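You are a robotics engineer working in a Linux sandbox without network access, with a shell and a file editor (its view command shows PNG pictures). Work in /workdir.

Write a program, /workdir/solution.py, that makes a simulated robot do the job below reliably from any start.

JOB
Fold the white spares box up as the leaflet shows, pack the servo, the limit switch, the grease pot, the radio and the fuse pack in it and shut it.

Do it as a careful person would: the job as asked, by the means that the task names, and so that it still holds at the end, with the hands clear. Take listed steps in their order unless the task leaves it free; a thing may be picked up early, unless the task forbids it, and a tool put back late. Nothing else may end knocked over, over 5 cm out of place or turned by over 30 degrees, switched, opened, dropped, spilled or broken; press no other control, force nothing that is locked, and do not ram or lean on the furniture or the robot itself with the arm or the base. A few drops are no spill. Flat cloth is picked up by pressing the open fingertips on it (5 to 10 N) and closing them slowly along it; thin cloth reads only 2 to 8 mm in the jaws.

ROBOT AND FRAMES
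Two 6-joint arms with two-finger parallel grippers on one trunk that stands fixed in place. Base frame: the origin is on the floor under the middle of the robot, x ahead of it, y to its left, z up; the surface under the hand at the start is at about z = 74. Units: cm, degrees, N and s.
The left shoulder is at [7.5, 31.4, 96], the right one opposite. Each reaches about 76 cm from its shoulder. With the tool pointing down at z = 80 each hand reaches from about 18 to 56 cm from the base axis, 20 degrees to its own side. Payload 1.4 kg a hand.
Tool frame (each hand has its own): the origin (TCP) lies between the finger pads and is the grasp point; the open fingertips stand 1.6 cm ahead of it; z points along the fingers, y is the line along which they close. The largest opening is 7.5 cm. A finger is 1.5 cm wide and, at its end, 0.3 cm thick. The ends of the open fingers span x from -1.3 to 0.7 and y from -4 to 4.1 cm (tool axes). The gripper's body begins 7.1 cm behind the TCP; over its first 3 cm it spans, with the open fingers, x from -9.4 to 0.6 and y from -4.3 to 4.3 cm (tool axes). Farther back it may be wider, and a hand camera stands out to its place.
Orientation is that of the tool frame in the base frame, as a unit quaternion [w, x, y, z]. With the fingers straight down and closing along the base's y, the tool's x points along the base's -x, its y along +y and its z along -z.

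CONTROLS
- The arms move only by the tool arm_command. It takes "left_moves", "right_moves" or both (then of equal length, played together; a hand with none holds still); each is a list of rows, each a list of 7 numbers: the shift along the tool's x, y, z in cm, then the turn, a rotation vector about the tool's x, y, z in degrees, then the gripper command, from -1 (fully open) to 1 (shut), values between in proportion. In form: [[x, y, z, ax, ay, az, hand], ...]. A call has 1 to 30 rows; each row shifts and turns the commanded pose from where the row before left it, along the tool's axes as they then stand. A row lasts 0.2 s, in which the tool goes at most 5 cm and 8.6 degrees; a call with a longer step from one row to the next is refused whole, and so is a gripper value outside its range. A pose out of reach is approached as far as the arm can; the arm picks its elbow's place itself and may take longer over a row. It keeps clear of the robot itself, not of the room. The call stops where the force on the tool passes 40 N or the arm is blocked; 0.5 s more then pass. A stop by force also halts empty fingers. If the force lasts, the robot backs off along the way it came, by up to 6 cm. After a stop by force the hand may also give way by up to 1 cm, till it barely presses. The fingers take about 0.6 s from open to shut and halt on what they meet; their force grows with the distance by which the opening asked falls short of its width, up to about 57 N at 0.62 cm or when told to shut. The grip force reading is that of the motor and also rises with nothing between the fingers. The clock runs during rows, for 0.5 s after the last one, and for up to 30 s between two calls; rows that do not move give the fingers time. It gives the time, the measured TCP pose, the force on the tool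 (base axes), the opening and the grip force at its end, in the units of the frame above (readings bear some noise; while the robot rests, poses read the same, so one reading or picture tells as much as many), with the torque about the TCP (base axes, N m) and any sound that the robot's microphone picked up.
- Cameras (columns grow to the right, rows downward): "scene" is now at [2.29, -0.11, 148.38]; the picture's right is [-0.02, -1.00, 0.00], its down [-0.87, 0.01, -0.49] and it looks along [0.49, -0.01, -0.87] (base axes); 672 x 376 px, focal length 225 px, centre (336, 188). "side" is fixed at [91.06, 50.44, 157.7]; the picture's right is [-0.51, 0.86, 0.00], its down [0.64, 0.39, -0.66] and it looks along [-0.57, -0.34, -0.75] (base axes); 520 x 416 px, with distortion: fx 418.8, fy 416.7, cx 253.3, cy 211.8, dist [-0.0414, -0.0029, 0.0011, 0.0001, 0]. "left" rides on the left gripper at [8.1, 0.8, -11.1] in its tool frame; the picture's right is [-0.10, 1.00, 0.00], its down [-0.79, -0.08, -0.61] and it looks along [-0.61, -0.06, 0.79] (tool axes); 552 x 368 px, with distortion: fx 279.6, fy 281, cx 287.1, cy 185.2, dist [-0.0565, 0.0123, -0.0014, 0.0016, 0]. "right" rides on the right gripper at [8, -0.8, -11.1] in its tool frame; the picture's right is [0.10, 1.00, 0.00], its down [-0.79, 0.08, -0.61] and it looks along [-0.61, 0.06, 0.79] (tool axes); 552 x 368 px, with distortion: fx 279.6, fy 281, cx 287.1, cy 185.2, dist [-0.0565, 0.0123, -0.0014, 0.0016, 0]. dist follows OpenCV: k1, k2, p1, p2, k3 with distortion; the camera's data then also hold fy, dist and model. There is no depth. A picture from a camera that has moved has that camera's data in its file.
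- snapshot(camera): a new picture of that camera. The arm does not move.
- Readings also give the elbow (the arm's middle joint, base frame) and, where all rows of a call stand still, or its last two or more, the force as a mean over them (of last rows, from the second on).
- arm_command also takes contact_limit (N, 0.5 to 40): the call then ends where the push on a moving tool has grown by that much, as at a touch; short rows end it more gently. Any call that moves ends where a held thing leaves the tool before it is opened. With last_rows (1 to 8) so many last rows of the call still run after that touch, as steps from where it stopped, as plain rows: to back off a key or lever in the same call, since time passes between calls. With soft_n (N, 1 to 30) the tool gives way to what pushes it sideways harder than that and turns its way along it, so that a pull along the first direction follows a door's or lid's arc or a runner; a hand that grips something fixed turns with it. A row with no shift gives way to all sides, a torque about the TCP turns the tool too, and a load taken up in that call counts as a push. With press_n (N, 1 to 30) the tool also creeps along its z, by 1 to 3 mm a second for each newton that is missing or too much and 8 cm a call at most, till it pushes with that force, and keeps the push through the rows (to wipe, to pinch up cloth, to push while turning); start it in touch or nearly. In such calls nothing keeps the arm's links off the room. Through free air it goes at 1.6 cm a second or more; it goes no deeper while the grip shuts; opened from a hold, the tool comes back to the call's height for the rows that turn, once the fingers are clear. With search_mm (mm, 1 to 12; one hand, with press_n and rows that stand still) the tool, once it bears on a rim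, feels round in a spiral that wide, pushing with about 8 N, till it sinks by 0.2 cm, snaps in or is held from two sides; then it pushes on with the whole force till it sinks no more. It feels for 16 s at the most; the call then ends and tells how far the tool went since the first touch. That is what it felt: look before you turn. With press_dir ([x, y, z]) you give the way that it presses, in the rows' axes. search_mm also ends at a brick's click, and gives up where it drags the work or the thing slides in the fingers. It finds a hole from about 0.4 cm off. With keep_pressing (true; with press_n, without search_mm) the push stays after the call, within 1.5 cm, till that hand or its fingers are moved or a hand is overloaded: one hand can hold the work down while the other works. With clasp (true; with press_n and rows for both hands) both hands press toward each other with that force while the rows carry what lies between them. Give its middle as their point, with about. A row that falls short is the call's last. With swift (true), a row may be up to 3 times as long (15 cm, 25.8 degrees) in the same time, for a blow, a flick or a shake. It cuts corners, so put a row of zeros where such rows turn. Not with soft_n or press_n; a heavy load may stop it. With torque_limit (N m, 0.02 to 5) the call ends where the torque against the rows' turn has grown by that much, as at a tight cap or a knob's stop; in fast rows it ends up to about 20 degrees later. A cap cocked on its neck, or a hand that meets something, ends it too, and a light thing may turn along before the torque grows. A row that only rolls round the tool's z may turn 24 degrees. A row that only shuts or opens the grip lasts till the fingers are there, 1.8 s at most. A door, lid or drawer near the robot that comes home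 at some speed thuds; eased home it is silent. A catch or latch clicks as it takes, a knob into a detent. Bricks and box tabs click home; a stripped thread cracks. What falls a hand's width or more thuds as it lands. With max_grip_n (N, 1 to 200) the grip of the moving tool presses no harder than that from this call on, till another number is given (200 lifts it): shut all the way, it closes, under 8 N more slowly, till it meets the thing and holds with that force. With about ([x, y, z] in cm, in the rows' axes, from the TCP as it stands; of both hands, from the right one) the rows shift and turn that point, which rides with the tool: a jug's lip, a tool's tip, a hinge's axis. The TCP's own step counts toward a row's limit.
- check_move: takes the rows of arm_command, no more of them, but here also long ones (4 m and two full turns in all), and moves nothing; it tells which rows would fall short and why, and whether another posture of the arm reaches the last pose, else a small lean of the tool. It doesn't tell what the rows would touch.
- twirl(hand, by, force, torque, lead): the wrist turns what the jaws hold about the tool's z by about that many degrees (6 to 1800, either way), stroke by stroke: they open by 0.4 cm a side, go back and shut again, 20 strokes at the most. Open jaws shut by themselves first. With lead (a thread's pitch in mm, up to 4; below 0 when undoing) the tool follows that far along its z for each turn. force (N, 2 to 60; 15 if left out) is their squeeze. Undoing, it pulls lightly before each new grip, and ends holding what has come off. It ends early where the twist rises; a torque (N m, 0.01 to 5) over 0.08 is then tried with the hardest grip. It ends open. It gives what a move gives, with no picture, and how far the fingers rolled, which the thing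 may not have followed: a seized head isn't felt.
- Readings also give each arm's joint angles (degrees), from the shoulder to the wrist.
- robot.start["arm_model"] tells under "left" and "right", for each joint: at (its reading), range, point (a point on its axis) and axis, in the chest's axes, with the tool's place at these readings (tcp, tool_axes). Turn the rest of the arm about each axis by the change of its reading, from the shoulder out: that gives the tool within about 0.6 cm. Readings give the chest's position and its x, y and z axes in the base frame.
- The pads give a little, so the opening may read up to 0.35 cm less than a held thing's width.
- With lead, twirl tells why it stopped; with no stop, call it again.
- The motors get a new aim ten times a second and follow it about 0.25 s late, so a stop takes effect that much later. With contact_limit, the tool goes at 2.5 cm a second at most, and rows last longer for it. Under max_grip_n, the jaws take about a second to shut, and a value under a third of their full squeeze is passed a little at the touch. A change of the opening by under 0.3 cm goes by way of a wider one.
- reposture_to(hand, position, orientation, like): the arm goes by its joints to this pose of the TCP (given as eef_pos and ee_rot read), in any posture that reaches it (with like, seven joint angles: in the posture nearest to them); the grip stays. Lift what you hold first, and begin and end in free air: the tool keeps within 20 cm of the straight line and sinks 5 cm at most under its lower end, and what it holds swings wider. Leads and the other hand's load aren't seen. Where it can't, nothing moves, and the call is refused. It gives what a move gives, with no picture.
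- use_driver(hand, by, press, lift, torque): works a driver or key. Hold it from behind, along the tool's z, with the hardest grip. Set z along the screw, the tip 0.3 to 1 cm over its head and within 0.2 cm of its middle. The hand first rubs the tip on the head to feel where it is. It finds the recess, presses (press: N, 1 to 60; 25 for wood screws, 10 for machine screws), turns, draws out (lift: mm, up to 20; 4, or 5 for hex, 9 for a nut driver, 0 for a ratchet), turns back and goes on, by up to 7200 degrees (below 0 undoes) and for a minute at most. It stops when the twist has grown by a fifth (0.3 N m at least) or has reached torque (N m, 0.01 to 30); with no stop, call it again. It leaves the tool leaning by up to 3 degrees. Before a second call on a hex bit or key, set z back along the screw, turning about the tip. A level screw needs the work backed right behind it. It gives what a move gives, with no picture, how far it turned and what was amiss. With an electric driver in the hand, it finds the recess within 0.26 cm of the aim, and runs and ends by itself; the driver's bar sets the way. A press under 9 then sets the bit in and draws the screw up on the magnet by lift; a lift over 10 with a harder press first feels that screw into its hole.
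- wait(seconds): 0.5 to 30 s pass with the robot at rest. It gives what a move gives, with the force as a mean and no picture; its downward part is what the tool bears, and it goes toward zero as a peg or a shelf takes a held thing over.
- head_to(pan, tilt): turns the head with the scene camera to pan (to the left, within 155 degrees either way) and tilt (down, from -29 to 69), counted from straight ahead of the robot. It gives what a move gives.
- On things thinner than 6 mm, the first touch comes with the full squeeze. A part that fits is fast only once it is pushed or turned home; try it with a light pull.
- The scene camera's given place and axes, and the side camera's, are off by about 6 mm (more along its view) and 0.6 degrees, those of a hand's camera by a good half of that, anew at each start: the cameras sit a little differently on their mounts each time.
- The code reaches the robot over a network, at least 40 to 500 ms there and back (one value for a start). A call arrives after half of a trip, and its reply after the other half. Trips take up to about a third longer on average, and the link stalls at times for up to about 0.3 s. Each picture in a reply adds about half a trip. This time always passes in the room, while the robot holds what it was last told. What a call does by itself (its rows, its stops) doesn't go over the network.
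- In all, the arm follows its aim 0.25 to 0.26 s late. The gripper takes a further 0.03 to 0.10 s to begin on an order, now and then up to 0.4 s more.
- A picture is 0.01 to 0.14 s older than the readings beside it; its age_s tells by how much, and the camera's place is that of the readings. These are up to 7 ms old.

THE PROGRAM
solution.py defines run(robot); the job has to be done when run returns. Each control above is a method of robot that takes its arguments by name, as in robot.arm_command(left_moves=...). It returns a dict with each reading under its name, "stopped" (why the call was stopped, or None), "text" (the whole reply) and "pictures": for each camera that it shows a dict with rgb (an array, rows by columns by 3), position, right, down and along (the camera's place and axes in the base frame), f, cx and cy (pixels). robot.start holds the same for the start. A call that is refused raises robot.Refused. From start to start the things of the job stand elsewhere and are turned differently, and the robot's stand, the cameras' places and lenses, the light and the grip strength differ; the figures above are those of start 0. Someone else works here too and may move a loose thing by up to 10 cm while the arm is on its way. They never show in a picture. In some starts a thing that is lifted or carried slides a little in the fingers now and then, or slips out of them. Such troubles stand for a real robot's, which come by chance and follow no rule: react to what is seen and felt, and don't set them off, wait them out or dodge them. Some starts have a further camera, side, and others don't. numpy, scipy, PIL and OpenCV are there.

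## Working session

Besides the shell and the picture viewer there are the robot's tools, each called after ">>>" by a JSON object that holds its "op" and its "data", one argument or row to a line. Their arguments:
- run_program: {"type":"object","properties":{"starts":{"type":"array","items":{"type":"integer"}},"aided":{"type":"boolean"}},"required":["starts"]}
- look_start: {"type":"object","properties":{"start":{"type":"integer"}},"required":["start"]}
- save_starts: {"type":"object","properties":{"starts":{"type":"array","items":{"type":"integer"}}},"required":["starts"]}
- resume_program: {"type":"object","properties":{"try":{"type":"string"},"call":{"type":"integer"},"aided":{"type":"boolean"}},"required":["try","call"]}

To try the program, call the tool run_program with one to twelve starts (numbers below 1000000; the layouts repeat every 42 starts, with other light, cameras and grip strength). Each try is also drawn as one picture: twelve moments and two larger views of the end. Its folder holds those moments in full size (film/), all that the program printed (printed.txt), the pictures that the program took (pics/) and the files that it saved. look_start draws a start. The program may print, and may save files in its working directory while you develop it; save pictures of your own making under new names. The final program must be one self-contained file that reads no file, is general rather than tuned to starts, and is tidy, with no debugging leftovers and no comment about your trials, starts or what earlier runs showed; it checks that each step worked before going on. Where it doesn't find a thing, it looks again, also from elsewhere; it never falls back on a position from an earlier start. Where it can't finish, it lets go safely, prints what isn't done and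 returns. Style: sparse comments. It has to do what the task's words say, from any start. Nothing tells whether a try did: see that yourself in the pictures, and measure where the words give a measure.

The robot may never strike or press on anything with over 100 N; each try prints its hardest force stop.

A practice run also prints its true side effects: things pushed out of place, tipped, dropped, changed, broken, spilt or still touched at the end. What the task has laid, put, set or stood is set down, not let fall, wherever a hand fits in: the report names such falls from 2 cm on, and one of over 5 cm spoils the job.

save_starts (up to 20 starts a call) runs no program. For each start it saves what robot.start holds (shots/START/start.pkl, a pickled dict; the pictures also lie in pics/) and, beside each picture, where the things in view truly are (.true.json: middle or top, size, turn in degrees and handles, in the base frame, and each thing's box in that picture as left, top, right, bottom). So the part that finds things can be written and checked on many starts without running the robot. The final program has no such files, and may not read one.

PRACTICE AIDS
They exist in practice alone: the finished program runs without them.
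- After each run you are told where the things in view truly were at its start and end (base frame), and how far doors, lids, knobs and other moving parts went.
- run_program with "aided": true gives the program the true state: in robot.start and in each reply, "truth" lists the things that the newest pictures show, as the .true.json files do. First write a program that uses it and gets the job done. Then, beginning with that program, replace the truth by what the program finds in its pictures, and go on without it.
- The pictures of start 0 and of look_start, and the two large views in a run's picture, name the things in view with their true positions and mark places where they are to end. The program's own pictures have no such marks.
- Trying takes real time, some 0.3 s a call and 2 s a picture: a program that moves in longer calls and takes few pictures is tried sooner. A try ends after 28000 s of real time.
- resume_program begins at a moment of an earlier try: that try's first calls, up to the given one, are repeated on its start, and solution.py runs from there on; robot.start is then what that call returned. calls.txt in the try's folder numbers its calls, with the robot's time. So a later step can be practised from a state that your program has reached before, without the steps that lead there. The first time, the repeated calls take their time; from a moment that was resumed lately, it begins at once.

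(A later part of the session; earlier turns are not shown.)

```bash
cd /workdir && cat src/bench.py src/plan.py src/scene.py src/calib.py
```

```text
class Bench(Rig):
    """The robot together with what it knows of the box."""

    def __init__(self, robot):
        super().__init__(robot)
        self.B = None
        self.angles = {name: 0.0 for name in HINGES}
        self.edge = 0.0

    def rest_pose(self, arm):
        return hand_pose(np.eye(4), (25, 48 * arm.side, TABLE + 23), arm.side, twist=115 * arm.side)

    def park(self, *arms):
        self.travel({arm: self.rest_pose(arm) for arm in arms or self.arms}, 16, OPEN)

    def find_blank(self):
        for pan, tilt in ((0, 57), (15, 50), (-15, 64)):
            self.take(self.robot.head_to(pan=pan, tilt=tilt))
            view = View(self.picture(), (0.6, 0.6))
            fit = max((Fit([view], B, {}, slide=3, reaches=(5, 3, 2)) for B in blank_guesses(view.picture)),
                      key=lambda f: f.merit)
            if fit.share() > 0.6:
                return fit.B
        raise Trouble('the flat box was not found')

    def survey(self):
        """Finds the blank and calibrates both arms and the head's camera on it."""
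        self.park()
        B = self.find_blank()
        sightings, tips = [], []
        for arm in self.arms:
            pictures = []
            for goal in survey_poses(arm, B, 7):
                self.travel({arm: goal}, 5)
                pictures.append(self.picture(arm))
                seen = sight_blank(pictures[-1], B)
                if seen:
                    sightings.append((arm, arm.q, pictures[-1].given, *seen))
            if sum(s[0] is arm for s in sightings) < 4:
                raise Trouble('the hand cameras did not make out the blank')
            mount = inv(arm.read) @ pictures[-1].given
            pixels = sight_tips(pictures, mount, arm.width)
            if pixels is not None:
                tips.append((arm, pictures[0], mount, arm.width, pixels))
            self.park(arm)
        self.B = calibrate(self.arms, sightings, tips, B)
        view = View(self.picture(), (0.7, 0.7))
        fit = Fit([view], self.B, {}, slide=0.01, reaches=(7, 5, 3, 2))
        self.scene_error = inv(view.picture.given) @ fit.cameras[0]
        self.edge = table_edge(self.picture(), self.B)

    def interpret(self, views, changed, slide):
        """Lays the box on the views: first its pose, by the panels that haven't moved, then the hinges that have."""
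        moved = {n for name in changed for n in family(name)}
        among = [n for n in NAMES if n not in moved]
        angles = dict(self.angles)
        guesses = [self.B] + slid_poses(views if slide < 3 else views[-1:], self.B, angles, slide, 3 * slide + 2, among)
        if slide >= 3:
            guesses += [slid_poses(views, B, angles, 1.2, 4, among)[0] for B in guesses[1:]]
        fit = max((Fit(views, B, angles, slide=1.5, reaches=(6, 3), among=among) for B in guesses), key=lambda f: f.merit)
        doubts = {n: 8 if n in changed else 2.5 for n in angles if n in changed or angles[n] > 2}
        options = likely_angles(views, fit.B, angles, changed) if changed else [angles]
        return max((Fit(views, fit.B, a, doubts, slide=0.5, reaches=(5, 3, 3)) for a in options), key=lambda f: f.worth(changed))

    def make_out(self, views, changed, slide):
        fit = self.interpret(views, changed, slide)
        if fit.share() < 0.7:
            fit = max(fit, self.interpret(views, changed, 7), key=lambda f: f.merit - 5 * apart(f.B, self.B)[0])
        return fit

    def look(self, *arms, changed=None, slide=1.5):
        """Updates the box's pose and angles. changed gives the range in which each moved hinge may now stand."""
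        changed = changed or {}
        views = [View(self.picture(arm), (0.25, 0.12)) for arm in arms] + [View(self.picture(), (0.12, 0.2))]
        self.seen(views, changed, slide)
        fit = self.make_out(views, changed, slide)
        if fit.share() < 0.42:
            raise Trouble('the box was not made out')
        self.B, self.angles = planar(*fit.B[:2, 3], yaw_of(fit.B), TABLE), fit.angles
        return fit


class Way:
    """One way to do a step: the hand's key poses in the box frame, what it costs and how it is carried out."""

    def __init__(self, cost, poses, width, touches=(), bears=None, **details):
        self.cost, self.poses, self.width, self.touches, self.bears = cost, np.array(poses), width, touches, bears
        self.arm = self.only = None
        self.fixed = slice(None)
        self.__dict__.update(details)

    def clearance(self, angles):
        """How near the hand comes to the table and to the panels that it isn't meant to touch."""
        cloud, finger = hand_cloud(self.width)
        P = spread(self.poses[self.fixed], cloud)
        least = P[:, ~finger, 2].min()
        for name, T, hull in zip(NAMES, panel_poses(angles), HULLS):
            if T[2, 2] < 0.995 or apply(T, vec(*hull[0], 0))[2] > 1:
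                Q = apply(inv(T), P[:, ~finger] if name in self.touches else P)
                out = np.maximum(np.r_[hull.min(0), 0] - Q, Q - np.r_[hull.max(0), CARD])
                least = min(least, np.linalg.norm(np.maximum(out, 0), axis=-1).min())
        return least


def footprint(angles):
    """Points along the outlines of all panels, in the box frame."""
    T = panel_poses(angles)[RIM_PANEL[::3]]
    return np.einsum('nij,nj->ni', T[:, :3, :3], RIM_PLACE[::3]) + T[:, :3, 3]


def standing_walls(angles):
    return [name for name in ('side+', 'side-') if angles[name] > 50] + ['front'] * int(angles['roll'] > 165)


class Planner(Bench):
    """Chooses among the ways to do a step, and shifts the box where none is in reach."""

    def __init__(self, robot):
        super().__init__(robot)
        self.loose = {}
        self.bounds = None

    def claim_space(self):
        """The box may be moved within the span of the blank and the parts, but no farther from the robot."""
        P = apply(self.B, footprint({}))
        ys = np.r_[P[:, 1], [p[1] for p in self.loose.values()]]
        self.bounds = (vec(15, ys.min() - 1), vec(P[:, 0].max() + 1.5, ys.max() + 1))

    def part_gap(self, P):
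        """How far each set of points stays from the loose parts."""
        gap = np.full(P.shape[:-2], 9.0)
        for place in self.loose.values():
            across = np.linalg.norm(P[..., :2] - place[:2], axis=-1) - 3.5
            gap = np.minimum(gap, np.maximum(across, P[..., 2] - TABLE - 2.6).min(-1))
        return gap

    def costs(self, ways, boxes, margin):
        """The cost of each way with each arm at each pose of the box; infinite where it can't be done."""
        table = np.full((len(boxes), len(ways), 2), np.inf)
        for j, way in enumerate(ways):
            poses = boxes[:, None] @ way.poses
            fine = self.part_gap(spread(poses, hand_points(way.width))).min(1) > 0.6
            if way.bears is not None:
                fine &= spread(boxes, way.bears[None])[:, 0, 0] > self.edge + margin / 2
            for k, arm in enumerate(self.arms):
                if way.only in (None, arm):
                    room = arm.room(poses, way.width).min(1)
                    table[:, j, k] = np.where(fine & (room > margin), way.cost + 0.3 * np.maximum(12 - room, 0), np.inf)
        return table

    def places(self):
        """Poses to which the box can be slid, nearest first, with the cost of going there."""
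        turns = np.arange(-42, 43, 6) if standing_walls(self.angles) else [0]
        steps = np.array(list(itertools.product(np.arange(-14, 9, 2), np.arange(-18, 19, 3), turns)))
        cost = np.linalg.norm(steps * vec(1, 0.8, 0.35), axis=1)
        x, y, yaw = self.B[0, 3], self.B[1, 3], yaw_of(self.B)
        rim = footprint(self.angles)
        weight = rim.mean(0)[None]
        start = self.part_gap(apply(self.B, rim))
        for i in np.argsort(cost)[1:]:
            path = np.array([planar(*(vec(x, y, yaw) + s * steps[i]), TABLE) for s in (0.25, 0.5, 0.75, 1)])
            P = spread(path, rim)
            if (P[-1, :, :2] > self.bounds[0]).all() and (P[-1, :, :2] < self.bounds[1]).all() \
                    and min(path[-1, 0, 3], spread(path[-1], weight)[0, 0]) > self.edge + 8:
                yield path[-1], cost[i] + 8 * max(0, min(start, 1) - self.part_gap(P).min())

    def better_place(self, steps):
        best, least = None, np.inf
        places = self.places()
        while True:
            batch = list(itertools.islice(places, 60))
            if not batch or min(cost for _, cost in batch) > least:
                return best
            boxes = np.array([B for B, _ in batch])
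            total = sum(self.costs(ways, boxes, 6).min((1, 2)) for ways in steps) + [cost for _, cost in batch]
            if total.min() < least:
                best, least = boxes[total.argmin()], total.min()

    def best(self, ways):
        """The best of the ways with the box where it is, or None."""
        table = self.costs(ways, self.B[None], 3)[0]
        if not np.isfinite(table).any():
            return None
        j, k = np.unravel_index(table.argmin(), table.shape)
        ways[j].arm = self.arms[k]
        return ways[j]

    def choose(self, *steps, later=()):
        """The best way for each step. If the box has to move for them, it is put where the later steps can be done too."""
        steps, later = ([[w for w in step if w.clearance(self.angles) > 0.7] for step in s] for s in (steps, later))
        for _ in range(5 if all(steps) else 0):
            best = [self.best(ways) for ways in steps]
            if all(best) and self.B[0, 3] > self.edge + 6:
                return best if len(best) > 1 else best[0]
            goal = self.better_place(steps + [step for step in later if step]) if later else None
            goal = self.better_place(steps) if goal is None else goal
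            if goal is None:
                break
            self.slide_box(goal)
        raise Trouble('no way was found to reach the box')


XS, YS = np.arange(5, 90, 0.5), np.arange(-70, 80, 0.5)


def blank_mask(B, xs, ys, angles=None):
    """The box's footprint on a grid."""
    mask = np.zeros((len(xs), len(ys)), np.uint8)
    for name, T in zip(NAMES, panel_poses(angles or {})):
        P = apply(B @ T, [(*p, 0) for p in PANELS[name][3]])
        corners = np.c_[(P[:, 1] - ys[0]) / (ys[1] - ys[0]), (P[:, 0] - xs[0]) / (xs[1] - xs[0])]
        cv2.fillPoly(mask, [np.rint(8 * corners).astype(np.int32)], 1, shift=3)
    return mask


def blank_guesses(picture, count=4):
    """The likeliest poses of the flat blank in a picture of the whole table."""
    image, seen = picture.from_above(XS, YS, TABLE + CARD)
    pale = image.min(2)
    white = np.percentile(pale[30:110, 80:220], 92)
    signs = np.where(seen & (pale > 0.33 * white), np.clip((pale / white - 0.8) * 8, -1, 1), 0).astype(np.float32)
    span = np.arange(-40, 40.1, 0.5)
    signs = np.pad(signs, len(span) // 2)
    found = []
    for yaw in range(-180, 180, 4):
        inside = blank_mask(planar(0, 0, yaw), span, span)
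        border = cv2.dilate(inside, np.ones((11, 11))) - inside
        core = cv2.erode(inside, np.ones((11, 11)))
        kernel = (inside - 0.7 * core - border).astype(np.float32)
        merit = cv2.matchTemplate(signs, kernel, cv2.TM_CCORR)
        i, j = np.unravel_index(merit.argmax(), merit.shape)
        found.append((merit[i, j], XS[i], YS[j], yaw))
    guesses = []
    for _, x, y, yaw in sorted(found, reverse=True):
        B = planar(x, y, yaw, TABLE)
        if all(apart(B, other)[0] > 4 or apart(B, other)[1] > 10 for other in guesses):
            guesses.append(B)
    return guesses[:count]


def table_edge(picture, B):
    """How far ahead of the robot the table begins."""
    image, seen = picture.from_above(XS, YS, TABLE)
    blank = blank_mask(B, XS, YS)
    ring = cv2.dilate(blank, np.ones((17, 17))) > cv2.dilate(blank, np.ones((7, 7)))
    colour = np.median(image[ring & seen & (XS > B[0, 3] - 5)[:, None]], axis=0)
    level = image.sum(2) / colour.sum()
    tint = np.abs(image / (image.sum(2, keepdims=True) + 1) - colour / colour.sum()).max(2)
    table = (tint < 0.025) & (level > 0.65) & (level < 1.25)
    usable = seen & (cv2.dilate(blank, np.ones((5, 5))) == 0) & (np.abs(YS - B[1, 3]) < 35)
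    share = (table & usable).sum(1) / np.maximum(usable.sum(1), 1)
    rise = [share[i:i + 6].mean() - share[i - 6:i].mean() if 6 <= i and XS[i] < B[0, 3] else -1 for i in range(len(XS))]
    return float(XS[np.argmax(rise)])


def survey_poses(arm, B, count):
    """Hand poses over the flat blank whose joint angles differ as much as they can."""
    rng = np.random.default_rng(0)
    poses = []
    for _ in range(1500):
        tip = apply(B, rng.uniform((-9, -14, 4), (9, 26, 9)))
        poses.append(hand_pose(np.eye(4), tip, arm.side, rng.uniform(-22, 22), rng.uniform(-12, 22), rng.uniform(-75, 75)))
    poses = np.array(poses)
    gaze = apply(inv(B), poses[:, :3, 3] + poses[:, :3, :3] @ vec(-2, 0, 5))
    fine = (arm.room(poses) > 7) & (np.abs(gaze[:, 0]) < 8) & (np.abs(gaze[:, 1] - 7) < 19)
    poses = poses[fine & (arm.side * poses[:, 1, 3] > -12)]
    if len(poses) < count:
        raise Trouble('the blank is out of reach')
    q = arm.chain.inverse(poses)[0] * vec(1.5, 1, 1, 1, 1.5, 0.5)
    chosen = [int(q[:, 5].argmin())]
    while len(chosen) < count:
        chosen.append(int(np.linalg.norm(q[:, None] - q[chosen], axis=2).min(1).argmax()))
    return [poses[i] for i in sorted(chosen, key=lambda i: q[i, 5])]


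def sight_blank(picture, B):
    """Where a camera stands in the flat blank's frame, and the covariance of that; None if the blank doesn't show."""
    view = View(picture, (5, 2))
    eye = picture.T[:3, 3]
    moves = [lambda d, axis=axis: turn_about(eye, axis * d) for axis in picture.T[:3, :3].T]
    steps = np.arange(-9, 9.1, 0.5)
    fits = [Fit([view], guess, {}, slide=0.01, reaches=(14, 9, 6, 4, 3))
            for guess in best_offsets([view], B, {}, moves, [steps, steps, steps[2:-2:2]])]
    fit = max(fits, key=lambda f: f.merit)
    return (inv(fit.B) @ fit.cameras[0], fit.covariance[6:, 6:]) if fit.share(least=60) > 0.55 else None


def tip_corners(width):
    return np.array([(0.5, s * (width / 2 + 0.13), TIP[2]) for s in (-1, 1)])


def sight_tips(pictures, mount, width):
    """The pixels of the open fingertips, from pictures with a changing background; None if they don't stand out."""
    grey = np.percentile([p.rgb.mean(2) for p in pictures], 80, axis=0).astype(np.float32)
    found = []
    for corner in tip_corners(width):
        uv = pictures[0].project(corner, mount)
        ahead = unit(uv - pictures[0].project(corner - vec(-0.25, 0, 1), mount))
        origin = np.rint(uv).astype(int) - 24
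        patch = grey[origin[1]:origin[1] + 48, origin[0]:origin[0] + 48]
        patch = cv2.resize(patch, None, fx=4, fy=4, interpolation=cv2.INTER_CUBIC)
        dark, light = np.percentile(patch, (2, 70))
        if light < 1.8 * dark:
            return None
        labels = ndimage.label(patch < (dark + light) / 2)[0]
        P = np.argwhere(labels == 1 + np.bincount(labels.ravel())[1:].argmax())[:, ::-1]
        along = P @ ahead
        end = P[along > along.max() - 8].mean(0)
        found.append(origin + (end + ahead * (along.max() - end @ ahead) + 0.5) / 4 - 0.5)
    return np.array(found)


def calibrate(arms, sightings, tips, B):
    """Finds each arm's joint offsets and camera mount from its sightings of the blank; returns the blank's pose."""
    sigma = np.r_[3, 3, 3, np.tile([1.0, 1.0, 1.0, 2.0, 2.0, 2.5, 0.4, 0.4, 0.4, 0.35, 0.35, 0.35], 2)]
    floor = np.diag([0.2, 0.2, 0.2, 0.08, 0.08, 0.08]) ** 2
    scales = [np.linalg.inv(np.linalg.cholesky(s[-1] + floor)) for s in sightings]

    def misses(x):
        found = []
        for (arm, q, given, C, _), scale in zip(sightings, scales):
            own = x[3:].reshape(2, 12)[arms.index(arm)]
            D = inv(B @ planar(*x[:3]) @ C) @ arm.correction(q, own[:6]) @ given @ nudge(own[6:])
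            found.append(scale @ np.r_[unrot(D[:3, :3]), D[:3, 3]])
        for arm, picture, mount, width, pixels in tips:
            own = x[3:].reshape(2, 12)[arms.index(arm)]
            found.append((picture.project(tip_corners(width), mount @ nudge(own[6:])) - pixels).ravel() / 0.7)
        return np.r_[np.concatenate(found), x / sigma]

    x = least_squares(misses, np.zeros(len(sigma)), loss='soft_l1', f_scale=2, max_nfev=12).x
    for arm, own in zip(arms, x[3:].reshape(2, 12)):
        arm.offsets, arm.mount_error = own[:6], nudge(own[6:])
        arm.goal = arm.correction(arm.q, arm.offsets) @ arm.goal
    return B @ planar(*x[:3])
```

```bash
cd /workdir && cat src/track.py exp/h.py exp/e29.py; cat b2 lg show pl.py; ls exp old runs | head -150
```

```text
class View:
    """A picture, prepared for laying the box's outline on it. doubt is that of its pose, in degrees and cm."""

    def __init__(self, picture, doubt):
        self.picture, self.doubt = picture, doubt
        rgb = picture.rgb.astype(np.float32)
        grey = 0.5 * rgb.min(2) + 0.5 * rgb.mean(2)
        self.grey = cv2.GaussianBlur(grey, (0, 0), 0.7) / max(np.percentile(grey, 98), 60)
        dark = cv2.morphologyEx((self.grey < 0.36).astype(np.uint8), cv2.MORPH_OPEN, np.ones((9, 9)))
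        self.covered = cv2.dilate(dark, np.ones((5, 5))).astype(np.float32)
        for ball in picture.balls:
            depth = apply(inv(picture.T), ball[:3])[2]
            if depth > 12:
                centre = np.clip(picture.project(ball[:3]), -2000, 2000).astype(int)
                cv2.circle(self.covered, tuple(map(int, centre)), int(picture.K[0, 0] * ball[3] / depth), 1.0, -1)

    def features(self, C, angles, among=None):
        return Features(self, C, angles, among)


class Features:
    """The rim points that should show from the camera pose C (box frame), and how they lie in the picture."""

    def __init__(self, view, C, angles, among):
        self.view, picture = view, view.picture
        poses = panel_poses(angles)
        eye = C[:3, 3]
        height = np.einsum('ni,ni->n', eye - poses[:, :3, 3], poses[:, :3, 2]) - CARD / 2
        face = np.sign(height)
        T = poses[RIM_PANEL]
        sight = eye - np.einsum('nij,nj->ni', T[:, :3, :3], RIM_PLACE) - T[:, :3, 3]
        far = np.linalg.norm(sight, axis=1)
        out = np.einsum('nij,nj->ni', T[:, :3, :3], RIM_OUT)
        grazed = np.abs(height[RIM_PANEL]) < 0.1 * far
        shaded = face[RIM_PANEL] * T[:, 2, 2] < 0.6
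        flute = (grazed | shaded) & (RIM_BEYOND < 0) & ((out * sight).sum(1) > 0.4 * far)
        place = RIM_PLACE + np.outer(face[RIM_PANEL] * ~flute, (0, 0, CARD / 2))
        X = np.einsum('nij,nj->ni', T[:, :3, :3], place) + T[:, :3, 3]
        fold = np.einsum('ni,ni->n', T[:, :3, 2], poses[RIM_BEYOND][:, :3, 2])
        edge = (RIM_BEYOND < 0) | (face[RIM_PANEL] != face[RIM_BEYOND]) & (fold < 0.8)
        line = ~edge & (fold > 0.97) & (RIM_BEYOND > RIM_PANEL) & (face[RIM_PANEL] > 0)
        keep = ((edge | line) & ~grazed | flute) & (apply(inv(C), X)[:, 2] > 0.45 * far)
        if among is not None:
            keep &= np.isin(RIM_PANEL, [NAMES.index(n) for n in among])
        uv = picture.project(X, C)
        h, w = view.grey.shape
        k = np.flatnonzero(keep & (uv > 3).all(1) & (uv < (w - 4, h - 4)).all(1))
        k = k[~hidden(X[k], RIM_PANEL[k], eye, poses)]
        self.panel, self.place, self.X, self.uv, self.line = RIM_PANEL[k], place[k], X[k], uv[k], line[k]
        self.flute, self.shaded, self.scale = flute[k], shaded[k], picture.K[0, 0] / far[k]
        t = picture.project(self.X + 0.05 * np.cross(out[k], T[k, :3, 2]), C) - self.uv
        n = np.c_[-t[:, 1], t[:, 0]] / (np.linalg.norm(t, axis=1)[:, None] + 1e-9)
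        self.normal = n * np.where(((picture.project(self.X + 0.05 * out[k], C) - self.uv) * n).sum(1) < 0, -1, 1)[:, None]

    def response(self, offsets):
        """How much each point looks like its edge or crease, at offsets along the normal; nan where covered."""
        if len(self.uv) == 0:
            return np.zeros((0, len(offsets)))

        def sample(image, Q, outside):
            return cv2.remap(image, Q.astype(np.float32), None, cv2.INTER_LINEAR, borderValue=outside)

        Q = self.uv[:, None] + offsets[None, :, None] * self.normal[:, None]
        step = np.select([self.line, self.flute], [np.clip(0.35 * self.scale, 1.5, 6), 0.14 * self.scale + 1.2], 1.3)
        inner, middle, outer = (sample(self.view.grey, Q + s * (self.normal * step[:, None])[:, None], np.nan) for s in (-1, 0, 1))
        e = np.select([self.line[:, None], self.flute[:, None], self.shaded[:, None]],
                      [3 * (np.minimum(inner, outer) - middle), 0.8 * (inner + outer - 2 * middle), np.abs(inner - outer)],
                      inner - outer)
        bright = np.where((self.flute | self.shaded)[:, None], np.maximum(inner, outer), inner) > 0.42
        return np.where(sample(self.view.covered, Q, 1.0) > 0, np.nan, np.where(bright, e, 0))

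    def evidence(self, slack=2.0):
        e = self.response(np.linspace(-slack, slack, 5))
        return float((np.clip(e[~np.isnan(e).any(1)].max(1) / 0.12, 0, 1) - 0.35).sum()) if len(e) else 0.0

    def match(self, reach):
        """Keeps the points that have an edge within reach pixels, and notes where it is."""
        offsets = np.arange(-reach, reach + 0.1, 0.5)
        e = self.response(offsets)
        seen = ~np.isnan(e[:, len(offsets) // 2])
        self.expected = np.bincount(self.panel[seen & ~self.line], minlength=len(NAMES))
        e = np.nan_to_num(e)
        j = (np.minimum(e, 0.4) * (1 - 0.5 * np.abs(offsets) / reach)).argmax(1)
        for _ in range(3):
            j = np.clip(j, 1, len(offsets) - 2)
            around = np.take_along_axis(e, j[:, None] + np.arange(-1, 2), 1)
            middle, j = j, j + around.argmax(1) - 1
        bend = np.minimum(around[:, 0] + around[:, 2] - 2 * around[:, 1], -1e-6)
        offset = offsets[middle] + 0.5 * np.clip((around[:, 0] - around[:, 2]) / (2 * bend), -1, 1)
        ok = seen & (around[:, 1] > 0.05) & (j == middle)
        self.goal = (self.uv + offset[:, None] * self.normal)[ok]
        self.weight = (np.clip(around[:, 1] / 0.2, 0.3, 1) * np.where(self.line, 0.5, 1))[ok]
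        self.panel, self.place, self.normal, self.line = self.panel[ok], self.place[ok], self.normal[ok], self.line[ok]
        return self

    def misses(self, C, poses):
        T = poses[self.panel]
        X = np.einsum('nij,nj->ni', T[:, :3, :3], self.place) + T[:, :3, 3]
        return ((self.view.picture.project(X, C) - self.goal) * self.normal).sum(1)


class Fit:
    """The box laid on some views: its pose B, its hinge angles, and how well they agree.

    doubts gives, for the hinges that may change, by how many degrees; slide the same in cm for the box.
    """

    def __init__(self, views, B, angles, doubts=None, slide=2.0, reaches=(8, 5, 3, 3), among=None):
        free = list(doubts or {})
        sigma = np.r_[0.3, 0.3, 3 * slide, slide, slide, 0.05, [doubts[n] for n in free],
                      np.repeat([d for v in views for d in v.doubt], 3)]

        def state(x):
            cameras = [v.picture.T @ nudge(e) for v, e in zip(views, x[6 + len(free):].reshape(-1, 6))]
            return B @ nudge(x), {**angles, **{n: angles[n] + d for n, d in zip(free, x[6:])}}, cameras

        def misses(x):
            B1, angles1, cameras = state(x)
            poses = panel_poses(angles1)
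            return np.concatenate([f.misses(inv(B1) @ C, poses) for f, C in zip(found, cameras)] + [2 * x / sigma])

        x = np.zeros(len(sigma))
        for reach in reaches:
            B1, angles1, cameras = state(x)
            found = [v.features(inv(B1) @ C, angles1, among).match(reach) for v, C in zip(views, cameras)]
            weight = np.concatenate([f.weight for f in found])
            n = len(weight)
            r = r0 = misses(x)
            J = np.array([(misses(x + 0.01 * d) - r0) / 0.01 for d in np.eye(len(x))]).T
            for width in np.geomspace(reach, max(0.25 * reach, 0.8), 5):
                w = np.r_[weight / (1 + (r[:n] / width) ** 2) ** 2, np.ones(len(x))]
                H = J.T @ (J * w[:, None])
                step = -np.linalg.solve(H, J.T @ (w * r0))
                r = r0 + J @ step
            x = x + step
        self.B, self.angles, self.cameras = state(x)
        self.covariance = 4 * np.linalg.inv(H)
        self.spread = dict(zip(free, np.sqrt(np.diag(self.covariance))[6:]))
        good = (np.abs(r[:n]) < 1.3) & ~np.concatenate([f.line for f in found])
        self.good = np.bincount(np.concatenate([f.panel for f in found])[good], minlength=len(NAMES))
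        self.expected = sum(f.expected for f in found)
        self.merit = self.good.sum() - 0.35 * self.expected.sum()

    def share(self, names=NAMES, least=30):
        k = [NAMES.index(n) for n in names]
        return self.good[k].sum() / max(self.expected[k].sum(), least)

    def worth(self, changed):
        """The merit, with what the moved panels leave unexplained counted more heavily."""
        k = [NAMES.index(n) for n in NAMES if any(n in family(name) for name in changed)]
        return self.merit - 0.6 * (self.expected - self.good)[k].sum()


def best_offsets(views, B, angles, moves, steps, among=None, count=3):
    """Tries every sum of three small moves of the box, each times its steps; returns the best poses."""
    grid = np.stack(np.meshgrid(*steps, indexing='ij'), -1)
    total = np.zeros(grid.shape[:3])
    for view in views:
        f = view.features(inv(B) @ view.picture.T, angles, among)
        if len(f.uv) < 8:
            continue
        J = np.array([((view.picture.project(apply(m(0.1) @ B, f.X)) - f.uv) * f.normal).sum(1) / 0.1 for m in moves])
        reach = int(min(np.abs(J).T.dot([np.abs(s).max() for s in steps]).max(), 120)) + 2
        e = np.nan_to_num(f.response(np.arange(-reach, reach + 1.0)))
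        e = ndimage.maximum_filter1d(np.clip(e / 0.2, 0, 1), 5, axis=1) * np.where(f.line, 0.3, 1)[:, None]
        for i, layer in enumerate(grid):
            at = np.clip(np.rint(layer @ J).astype(int) + reach, 0, 2 * reach)
            total[i] += e[np.arange(len(e)), at].sum(-1)
    peaks = sorted(map(tuple, np.argwhere(total == ndimage.maximum_filter(total, 5))), key=lambda p: -total[p])
    return [moves[0](grid[p][0]) @ moves[1](grid[p][1]) @ moves[2](grid[p][2]) @ B for p in peaks[:count]]


def slid_poses(views, B, angles, cm, degrees, among):
    moves = [lambda d: shift(d, 0, 0), lambda d: shift(0, d, 0), lambda d: turn_about(B[:3, 3], (0, 0, d))]
    steps = np.linspace(-cm, cm, 21)
    return best_offsets(views, B, angles, moves, [steps, steps, np.linspace(-degrees, degrees, 15)], among)


def likely_angles(views, B, angles, ranges, count=4):
    """The sets of angles that the views bear out best, within the ranges of a hinge or of two in a row."""
    among = family(next(iter(ranges)))
    steps = [np.arange(low, high + 1, 2.0 if len(ranges) == 1 else 5.0) for low, high in ranges.values()]
    tried = [{**angles, **dict(zip(ranges, values))} for values in itertools.product(*steps)]
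    merit = [sum(v.features(inv(B) @ v.picture.T, a, among).evidence(1 + len(ranges)) for v in views) for a in tried]
    merit = ndimage.gaussian_filter(np.reshape(merit, [len(s) for s in steps]), 0.7 / len(ranges))
    peaks = np.flatnonzero(merit == ndimage.maximum_filter(merit, 3))
    return [tried[i] for i in peaks[np.argsort(-merit.ravel()[peaks])][:count]]


import pickle, json, time, os
np.set_printoptions(precision=2, suppress=True, linewidth=200)
SHORT={'lid flap':'flap','back wall':'back','front wall':'front','inner wall':'inner','wall top':'top','left side':'side-','right side':'side+','left back ear':'back ear-','right back ear':'back ear+','left front ear':'front ear-','right front ear':'front ear+','left lid wing':'wing-','right lid wing':'wing+','lid':'lid'}
_log=open('log.txt','w')
_t0=time.time()
def print(*a):
    _log.write(' '.join(str(x) for x in a).replace('np.float64','')+'\n'); _log.flush()
class Spy:
    def __init__(s,robot): s._r=robot; s.start=robot.start; s.Refused=robot.Refused; s.calls=0; s.T={}; s.last=robot.start; s.eat(robot.start)
    def eat(s,r):
        s.last=r; s.fresh=set(); s.time=r.get('time',getattr(s,'__dict__').get('time',0))
        for t in r.get('truth') or []:
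            n=t['name']
            if n=='white spares box': s.T['box']=(t['centre'],t['yaw'],t['tilt']); s.fresh.add('box')
            elif n.startswith('white spares box ') and 'now' in t: s.T[SHORT[n[17:]]]=t['now']; s.fresh.add(SHORT[n[17:]])
            else: s.T[n]=t
        if 'top' in s.T and 'inner' in s.T:
            s.T['roll']=s.T['top']+s.T['inner']
            if {'top','inner'}&s.fresh: s.fresh.add('roll')
    def __getattr__(s,n):
        f=getattr(s._r,n)
        def call(**k):
            r=f(**k); s.calls+=1; s.eat(r)
            if n=='arm_command':
                short=[l for l in r['text'].split('\n') if l.startswith(('left hand','right hand'))]
                odd=[l for l in r['text'].split('\n') if 'sound' in l.lower() or 'click' in l.lower() or 'thud' in l.lower() or 'heard' in l.lower()]
                if odd: print('   ♪',s.calls,odd)
                if r['stopped'] or short: print('   !!',s.calls,str(r['stopped'])[:110],short and short[0][:200])
            return r
        return call
def _note(self,arm):
    return ','.join(f"{self.robot.T.get(n,-99):.0f}" for n in self.watch)+f"/{arm.squeeze:.0f}/{arm.width:.2f}/{arm.force[2]:.0f}"
Bench.note=_note; Bench.watch=()
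def tv(j,*names): return ','.join(f"{j.robot.T.get(n,-99):.0f}"+('' if n in j.robot.fresh else '?') for n in names or j.watch)
def report(j,tag='',fit=None):
    T=j.robot.T; s=f"[{j.robot.calls} {time.time()-_t0:.0f}r] {tag} B=({j.B[0,3]:.1f},{j.B[1,3]:.1f},{yaw_of(j.B):.1f})"
    if 'box' in T: s+=f" true({T['box'][0][0]},{T['box'][0][1]},{T['box'][1]:.0f}"+(f" z{T['box'][0][2]} tilt{T['box'][2]})" if T['box'][2] else ')')
    s+=' '+' '.join(f"{n}={a:.0f}/{tv(j,n)}" for n,a in j.angles.items() if abs(a)>2 or abs(T.get(n,0))>2)
    print(s+(f' share {fit.share():.2f}' if fit else ''))
def save(j,tag):
    d={k:v for k,v in j.__dict__.items() if k not in('robot','arms')}
    pickle.dump((d,[{**a.__dict__,'chain':a.chain.__dict__} for a in j.arms],j.robot.T),open(f'ck_{tag}.pkl','wb')); print('checkpoint',tag,'call',j.robot.calls)
def restore(cls,robot,path,calls=0):
    d,arms,T=pickle.load(open('/workdir/'+path,'rb')); j=cls.__new__(cls); j.heard=''; j.__dict__.update(d); j.robot=Spy(robot); j.robot.calls=calls; j.arms=[]
    for a in arms: x=Arm.__new__(Arm); x.load=np.zeros(2); x.unsure=True; x.__dict__.update(a); x.chain=Chain.__new__(Chain); x.chain.__dict__.update(a['chain']); j.arms.append(x)
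    j.robot.T={**T,**j.robot.T}; return j
def snap(j,*cams):
    for c in cams: j.robot.snapshot(camera=c)
ITEMS=['servo','limit switch','grease pot','radio','fuse pack']
def cheat(j):
    j.loose={n:np.array(j.robot.T[n]['centre']) for n in ITEMS if n in j.robot.T}; j.claim_space()
    for a in j.arms: a.busy=False
def _seen(j,views,changed,slide):
    pickle.dump(dict(views=[(v.picture.__dict__,v.doubt) for v in views],B=j.B,angles=j.angles,changed=changed,slide=slide,T=dict(j.robot.T),fresh=set(j.robot.fresh)),open(f'look_{j.robot.calls:03d}.pkl','wb'))
Bench.seen=_seen
class Stop(Exception): pass
def check(j,tag,fit):
    report(j,tag,fit); T=j.robot.T
    bad=[n for n,a in j.angles.items() if n in j.robot.fresh and abs(a-T[n])>9]
    if bad or fit.share()<0.5: raise Stop(str(bad))
def guarded(f):
    def run(robot):
        try: f(robot)
        except (Stop,Trouble) as e: print('STOP',type(e).__name__,e)
    return run

def sync(j):
    """after a resume: take the state from the truth"""
    for a in j.arms:
        a.update(j.robot.last); d=apart(a.aim,a.read); print('aim-read',a.hand,np.array(d))
        if d[0]>1.5 or d[1]>3: a.start_afresh()
    fresh=set()
    for c in ('scene','left','right'): j.robot.snapshot(camera=c); fresh|=j.robot.fresh
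    T=j.robot.T; j.angles={n:float(T.get(n,0)) if n in fresh else j.angles.get(n,0.0) for n in HINGES}
    j.B=planar(T['box'][0][0]-0.9,T['box'][0][1],T['box'][1],TABLE)
    j.look(slide=2.5)
_look=Bench.look
def _look2(j,*a,**k):
    f=_look(j,*a,**k); report(j,'look '+' '.join(x.hand for x in a)+' '+','.join(k.get('changed') or ()),f); return f
Bench.look=_look2

KNOWN=('time','left_','right_','chest','head pan','left joints','right joints')
def sounds(j): return [l for l in j.robot.last['text'].split('\n') if not l.startswith(KNOWN)]
import sys
_trace=open('trace.txt','w')
_take=Rig.take
def _take2(j,reply):
    before=[a.read for a in j.arms]; widths=[a.width for a in j.arms]
    _take(j,reply)
    f=sys._getframe(1); names=[]
    while f and len(names)<2:
        if f.f_code.co_name not in ('play','go','jaws','<lambda>','run'): names.append(f.f_code.co_name)
        f=f.f_back
    s=f"{j.robot.calls} {'<'.join(names)[:22]:22s} {tv(j)}"
    for a,b,w in zip(j.arms,before,widths):
        if apart(a.read,b)[0]>0.02 or abs(a.width-w)>0.02 or abs(a.force[2])>7:
            F=getattr(j,'frame',None); F=(j.B if j.B is not None else np.eye(4))@(np.eye(4) if F is None else F)
            p=apply(inv(F)@a.now,TIP); e=p-apply(inv(F)@a.goal,TIP)
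            s+=f" |{a.hand[0]} p{p[0]:.1f},{p[1]:.1f},{p[2]:.2f} e{e[0]:.1f},{e[1]:.1f},{e[2]:.1f} w{a.width:.2f} g{a.squeeze:.0f} F"+','.join(f'{x:.0f}' for x in a.force@F[:3,:3])
    _trace.write(s+(' STOP' if reply.get('stopped') else '')+' '+(reply.get('heard') or '')+'\n'); _trace.flush()
    return reply
Rig.take=_take2
@guarded
def run(robot):
    print(time.ctime())
    j=Folder(Spy(robot)); j.survey(); report(j,'survey'); print('edge',j.edge); cheat(j); save(j,'survey')
    for n in ('side+','side-'):
        j.watch=(n,); j.frame=hinge_frame(n); j.raise_flap(n,142,75)
    save(j,'walls'); print(time.ctime())
#!/bin/bash
cd /workdir; ./b src/{base,model,track,scene,motion,calib,bench,plan,folds}.py $(ls src/items.py src/job.py 2>/dev/null) exp/h.py "$@"
#!/bin/bash
# latest log without the box-body angles
d=${1:-$(ls -d /workdir/runs/* | sort | tail -1)}; echo $d
sed -E 's/(front|roll|side[+-]|(front|back) ear[+-])=[-0-9]+\/[-0-9]+\?? //g' $d/log.txt | cut -c1-${W:-330}; grep -A30 Traceback $d/printed.txt | tail -12
#!/usr/bin/env python3
import sys,glob,os
sys.path.insert(0,'/workdir')
from mont import *
d=sorted(glob.glob('/workdir/runs/*'),key=lambda x:int(os.path.basename(x).split('_')[0]))[-1]
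a=sys.argv[1:]
if a and a[0].startswith('runs'): d='/workdir/'+a.pop(0)
print(d)
if os.path.exists(d+'/log.txt') and '-q' not in a: print(open(d+'/log.txt').read())
p=open(d+'/printed.txt').read()
if p.strip() and '-q' not in a: print(p[-1500:])
f=[x for x in sorted(glob.glob(d+'/pics/*.png')) if '/000_' not in x]
a=[x for x in a if x!='-q']
if a: f=eval('f'+a[0])
if f: mont([Image.open(x).rotate(0 if 'side' in x or 'scene' in x else 180) for x in f],3 if len(f)<=9 else 4,'/workdir/v/a.png',labels=[x[-14:] for x in f],scale=0.9 if len(f)<=9 else 0.7)
import sys,os
os.chdir('/tmp')
for f in 'base model track scene motion calib bench plan folds items job'.split():
    if os.path.exists(f'/workdir/src/{f}.py'): exec(compile(open(f'/workdir/src/{f}.py').read(),f,'exec'))
import pickle,time
np.set_printoptions(precision=2, suppress=True, linewidth=200)
def load(path,cls=None):
    cls=cls or Folder
    d,arms,T=pickle.load(open('/workdir/'+path,'rb')); j=cls.__new__(cls); j.__dict__.update(d); j.arms=[]
    for a in arms: x=Arm.__new__(Arm); x.load=np.zeros(2); x.unsure=True; x.__dict__.update(a); x.chain=Chain.__new__(Chain); x.chain.__dict__.update(a['chain']); j.arms.append(x)
    j.T=T
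    def slide(goal): print('slide',j.B[:2,3],yaw_of(j.B),'->',goal[:2,3],yaw_of(goal)); j.B=goal
    j.slide_box=slide
    return j
exp:
e1.py
e10.py
e11.py
e12.py
e13.py
e14.py
e15.py
e16.py
e17.py
e18.py
e19.py
e2.py
e20.py
e21.py
e22.py
e23.py
e24.py
e25.py
e26.py
e27.py
e28.py
e29.py
e3.py
e4.py
e5.py
e6.py
e7.py
e8.py
e9.py
flat.py
h.py
util.py

old:
base.py
model.py
motion.py
off.py
src_026
src_054
track.py

runs:
004_start0
005_start0
006_start0
007_start13
008_start13
009_start13
010_start13
011_start13
012_start13
013_start13
014_start13
015_start13
016_start13
017_start13
017_start8
018_start13
019_start13
020_start13
021_start13
022_start13
023_start13
024_start13
025_start13
026_start13
027_start13
028_start13
029_start13
030_start13
031_start13
032_start13
033_start13
034_start13
035_start13
036_start13
037_start13
038_start13
039_start13
040_start13
041_start13
042_start13
043_start13
044_start13
045_start13
046_start13
047_start13
048_start13
049_start13
050_start13
051_start13
052_start13
053_start13
054_start13
055_start0
055_start33
055_start7
056_start0
056_start13
056_start22
056_start33
056_start39
056_start7
```

```bash
cd /workdir && sed -n '/^def prising_ways/,/^def ear_ways/p' old/src_054/folds.py; sed -n '/def prise/,/def stand_up/p' old/src_054/folds.py; sed -n '/def raise_flap/,/def let_go/p' old/src_054/folds.py; cat exp/e27.py exp/e28.py; cat exp/e19.py exp/e20.py
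```

```text
def prising_ways(name, angles):
    ways = []
    for H, side, pitch in itertools.product(crease_frames(name, angles), (1, -1), (-12, 0, 10, 20)):
        at = TIP - vec(0, side * (panel_length(name) + 1) / 2, 0)
        poses = [hand_pose(H, (-0.8, 0, z), side, roll, pitch, at=at) for z, roll in ((3, -3), (0.3, -3), (0.3, 15), (0.3, 31))]
        ways.append(Way(abs(pitch) / 5, poses, 7.0, family(name), apply(H, (-1, 0, 0)), H=H, side=side, pitch=pitch))
    return ways


def jaw_pose(frame, inner, outer, y, side, pitch):
    """The pose and opening that put the two fingertips at these (x, z) of a frame."""
    (a, b), (c, d) = inner, outer
    return hand_pose(frame, ((a + c) / 2, y, (b + d) / 2), side, bearing(d - b, c - a), pitch), float(np.hypot(c - a, d - b))


def bending_ways(name, angles, most=122):
    ways = []
    for H, side, pitch in itertools.product(crease_frames(name, angles), (1, -1), (-15, 0, 12, 24, 33)):
        poses = [hand_pose(H, tip, side, 0, pitch) for tip in ((2.5, 0, 0.4), (2.5, 0, 3.5), (0, 0, 7))]
        poses += [about_crease(H, share * (most - 90)) @ hand_pose(H, (0, 0, z), side, 0, pitch)
                  for z in (2.2, 4.4) for share in (0.5, 1)]
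        ways.append(Way(abs(pitch) / 12, poses, 4.0, family(name), H[:3, 3], H=H, side=side, pitch=pitch))
    return ways


def creasing_ways(name, angles, most):
    """One fingertip bears on the card inside the flap, while the other goes round the crease and lays the flap over."""
    length = panel_length(name)
    edge = length * cos(np.clip(angles[name], 62, 90)) + CARD / 2
    anchor = (max(edge - 7.45, -length - 1.2), CARD)
    arc = [apply(about_crease(np.eye(4), a), (0.68 * length, 0, 0))[[0, 2]] for a in np.linspace(90, most, 7)]
    tips = [(edge + (arc[0][0] - edge) * s * s, CARD + 0.15 + (arc[0][1] - CARD - 0.15) * s) for s in np.arange(0, 1, 0.2)] + arc
    ways = []
    for H, side, pitch in itertools.product(crease_frames(name, angles), (1, -1), (-15, 0, 12, 24, 33)):
        path = [jaw_pose(H, anchor, tip, 0, side, pitch) for tip in tips]
        poses = [shift(0, 0, 6) @ path[0][0]] + [path[k][0] for k in (0, 5, 7, -1)]
        ways.append(Way(abs(pitch) / 12, poses, 6.0, family(name), apply(H, (anchor[0], 0, 0)), H=H, side=side, path=path))
    return ways


def ear_ways(name, angles, most):
    def prise(self, way, reach, rolls, force=26, inner=-1.7):
        """Prises up a flap's edge, reach from the crease: one tip bears on the card, the other rolls the edge up."""
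        arm, side, H = way.arm, way.side, self.B @ way.H
        outer = reach + 0.4
        start = hand_pose(H, ((inner + outer) / 2, 0, CARD / 2 + 0.45), side, -2.5, way.pitch)
        self.approach(arm, start, 1.2, outer - inner)
        self.press(arm, (4.5, 4.5), 0.45)
        self.jaws(arm, outer - inner - 1.3, rest=3, max_grip_n=20)
        flat, rolling = vec(0.6, 0.4)[::side] * force, vec(1, 0)[::side] * force
        self.press(arm, flat)
        level, width = arm.goal, arm.width
        pivot = apply(level, TIP - vec(0, side * width / 2, 0))

        def rolled(roll, wider, sunk=0.0):
            return shift(0, 0, -sunk) @ turn_about(pivot, -H[:3, 1] * roll) @ level @ shift(0, side * wider / 2, 0)

        for most, squeeze in zip(rolls, (14, 11, 10)):
            self.go(arm, rolled(0, -0.1), width=width - 1.2, rest=2, max_grip_n=squeeze)
            sunk = 0.0
            for roll in np.linspace(0, most, int(np.ceil(most / 6)) + 1)[1:]:
                sunk += 0.7 * self.sinking(arm)
                stopped = self.go(arm, rolled(roll, arm.width - width, sunk), speed=2.5, load=rolling)
                if stopped or arm.squeeze < 1.5:
                    break
            self.go(arm, (rolled(roll, 0.4, sunk), width + 0.4), (rolled(0, 0.4), width + 0.4), speed=7, rest=1, load=flat)
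        self.lift_off(arm, 3.5)

    def stand_up(self, way, length, angle, rise=0.0):
    def prise_flap(self, name, later):
        angle = self.angles[name]
        way = self.choose(prising_ways(name, self.angles), later=later)
        if name == 'roll':
            self.prise(way, panel_length(name) * cos(angle), (46,), inner=-1.25)
        else:
            self.prise(way, panel_length(name) * cos(angle), (23, 32) if angle < 3 else (32,))
        self.look(way.arm, changed={name: (0, 50)})

    def let_go(self, arm, width=2.5, rise=4.5):
        self.jaws(arm, width, rest=2)
        self.go(arm, shift(0, 0, rise) @ arm.goal)

    def front_arm(self):
        return self.arms[int(self.B[1, 1] > 0)]

    def hold_down(self, way, force=14):
        self.approach(way.arm, shift(0, 0, 0.4) @ self.B @ way.poses[0], 1.5, 0.0)
        self.press(way.arm, (force / 2, force / 2), 0.4)
        way.arm.busy = True

    def release(self, arm):
        self.lift_off(arm, 7)
        arm.busy = False

    def lift_front(self, way):
        """Sets the roll-over upright and draws the front wall up by it."""
        arm = way.arm
        if self.stand_up(way, panel_length('roll'), self.angles['roll'], 0.5):
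            grip = inv(self.B) @ arm.goal
            for part in ((0, 25, 50), (50, 75, 100)):
                self.go(arm, *[self.B @ carried(grip, a, 0) for a in np.linspace(part[0], part[-1], 6)[1:]], speed=5)
            self.take(self.robot.wait(seconds=4))
        self.let_go(arm, 4.0, 4)
        self.look(arm, changed={'front': (0, 100), 'roll': (-20, 90), 'front ear+': (50, 100), 'front ear-': (50, 100)})

    def tuck_roll(self, way):
        """Folds the roll-over down over the ears and presses its tabs into their slots. Tells whether they clicked."""
        arm, path = way.arm, [(self.B @ T, width) for T, width in way.path]
        self.heard = ''
        self.approach(arm, path[0][0], 2, path[0][1])
        self.go(arm, *path[1:4], speed=4, max_grip_n=200)
        self.settle(arm)
        for goal in path[4:]:
            self.go(arm, goal, speed=3)
            for _ in range(4):
                if max(arm.force[2], arm.squeeze) < 19:
                    break
                self.take(self.robot.wait(seconds=3))
        self.go(arm, (self.B @ way.seat, 1.2), speed=5)
        self.settle(arm)
        self.jaws(arm, 0, rest=6, max_grip_n=10)
        down = [float(x) for x in -arm.read[2, :3]]
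        for _ in range(3):
            clicked = 'click' in self.heard
            self.go(arm, rest=24, press_n=30, press_dir=down)
            arm.start_afresh()
            if clicked:
                break
        self.let_go(arm, 3.0, 7)
        if 'click' in self.heard:
            self.angles.update({'front': 90, 'roll': 180, 'side+': 89, 'side-': 89, 'front ear+': 90, 'front ear-': 90})
        return 'click' in self.heard
    def raise_flap(self, name, most, enough, dwell=5):
        """Folds up a flap that lies on the table, till it rests at enough degrees."""
        for _ in range(8):
            angle = self.angles[name]
            if angle >= enough:
                return
            later = [bending_ways(name, self.angles), creasing_ways(name, self.angles, most)]
            if angle < 11:
                self.prise_flap(name, later)
                continue
            if angle > 61:
                way = self.choose(later[1])
                self.crease(way, dwell)
            else:
                way = self.choose(later[0], later=later[1:])
                if self.stand_up(way, panel_length(name), angle):
                    self.bend(way.arm, way.H, 90, 122, 80, dwell)
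                else:
                    self.let_go(way.arm)
            self.look(way.arm, changed={name: (0, 125)}, slide=2.5)
        raise Trouble(f'the {name} did not fold up')

    def prise_flap(self, name, later):
        angle = self.angles[name]
        way = self.choose(prising_ways(name, self.angles), later=later)
        if name == 'roll':
            self.prise(way, panel_length(name) * cos(angle), (46,), inner=-1.25)
        else:
            self.prise(way, panel_length(name) * cos(angle), (23, 32) if angle < 3 else (32,))
        self.look(way.arm, changed={name: (0, 50)})

    def let_go(self, arm, width=2.5, rise=4.5):
@guarded
def run(robot):
    j=restore(Folder,robot,'runs/053_start13/ck_front.pkl',518); L,R=j.arms
    for a in j.arms: a.update(j.robot.last); a.busy=False
    j.angles.update({'front': 90, 'roll': 180, 'side+': 89, 'side-': 89, 'front ear+': 90, 'front ear-': 90})
    j.look(slide=2.5); print(j.robot.T['front'],j.robot.T['top'])
    todo=['wing+','wing-','flap']
    for n in todo:
        j.watch=(n,'lid','back'); j.frame=hinge_frame(n); j.raise_flap(n,160,84)
        save(j,n)
    j.park(); j.look(); snap(j,'side'); save(j,'flaps')
@guarded
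def run(robot):
    print(time.ctime())
    j=Folder(Spy(robot)); j.survey(); report(j,'survey'); print('edge',j.edge); cheat(j); save(j,'survey')
    for n in ('side+','side-'):
        j.watch=(n,); j.frame=hinge_frame(n); j.raise_flap(n,140,76)
    save(j,'walls'); print(time.ctime())
@guarded
def run(robot):
    j=restore(Folder,robot,'runs/036_start13/ck_bent.pkl',175); L,R=j.arms
    sync(j)
    for n in ('side+','side-'): j.watch=(n,'front ear'+n[-1],'back ear'+n[-1]); j.raise_flap(n,146,76)
    save(j,'walls')
    todo=['back ear-','back ear+','front ear-','front ear+']
    while todo:
        ways={n:[w for w in ear_ways(n,j.angles,140) if w.clearance(j.angles)>0.7] for n in todo}
        n=next((n for n in todo if j.best(ways[n])),todo[0]); todo.remove(n)
        j.watch=(n,'side'+n[-1]); j.fold_ear(n,140,4,[ways[m] for m in todo])
    save(j,'ears')
    j.park(); snap(j,'scene','side')
@guarded
def run(robot):
    j=restore(Folder,robot,'runs/039_start13/ck_ears.pkl',295); L,R=j.arms
    sync(j)
    j.watch=('top','inner')
    W=j.front_arm(); Hd=j.other(W)
    for k in range(3):
        if j.angles['roll']<11:
            ws=[w for w in prising_ways('roll',j.angles) if w.pitch>=10]
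            for w in ws: w.touches=w.touches+['front ear+','front ear-']; w.cost+=abs(w.H[0,3])
            way=j.choose(ws,later=[lifting_ways(W,j.angles),holding_ways(Hd),tucking_ways(W)])
            print(way.pitch,way.side,way.H[:2,3]); j.watch=('top','inner','front ear-','front ear+')
            j.prise(way,4.89,(46,),inner=-1.25)
            j.look(way.arm,changed={'roll':(0,50)})
    if j.angles['roll']<11: return
    save(j,'prised')
    lift,hold,tuck=j.choose(lifting_ways(W,j.angles),holding_ways(Hd),tucking_ways(W))
    j.hold_down(hold)
    j.watch=('front','top','inner','front ear-','front ear+','side-','side+')
    j.lift_front(lift)
    save(j,'lifted')
    if j.robot.T['front']<30: return
    j.tuck_roll(tuck)
    j.release(Hd)
    j.look(W,changed={'front':(0,110),'roll':(0,190),'side+':(60,100),'side-':(60,100)})
    save(j,'front')
    j.park(); snap(j,'scene','side')
```

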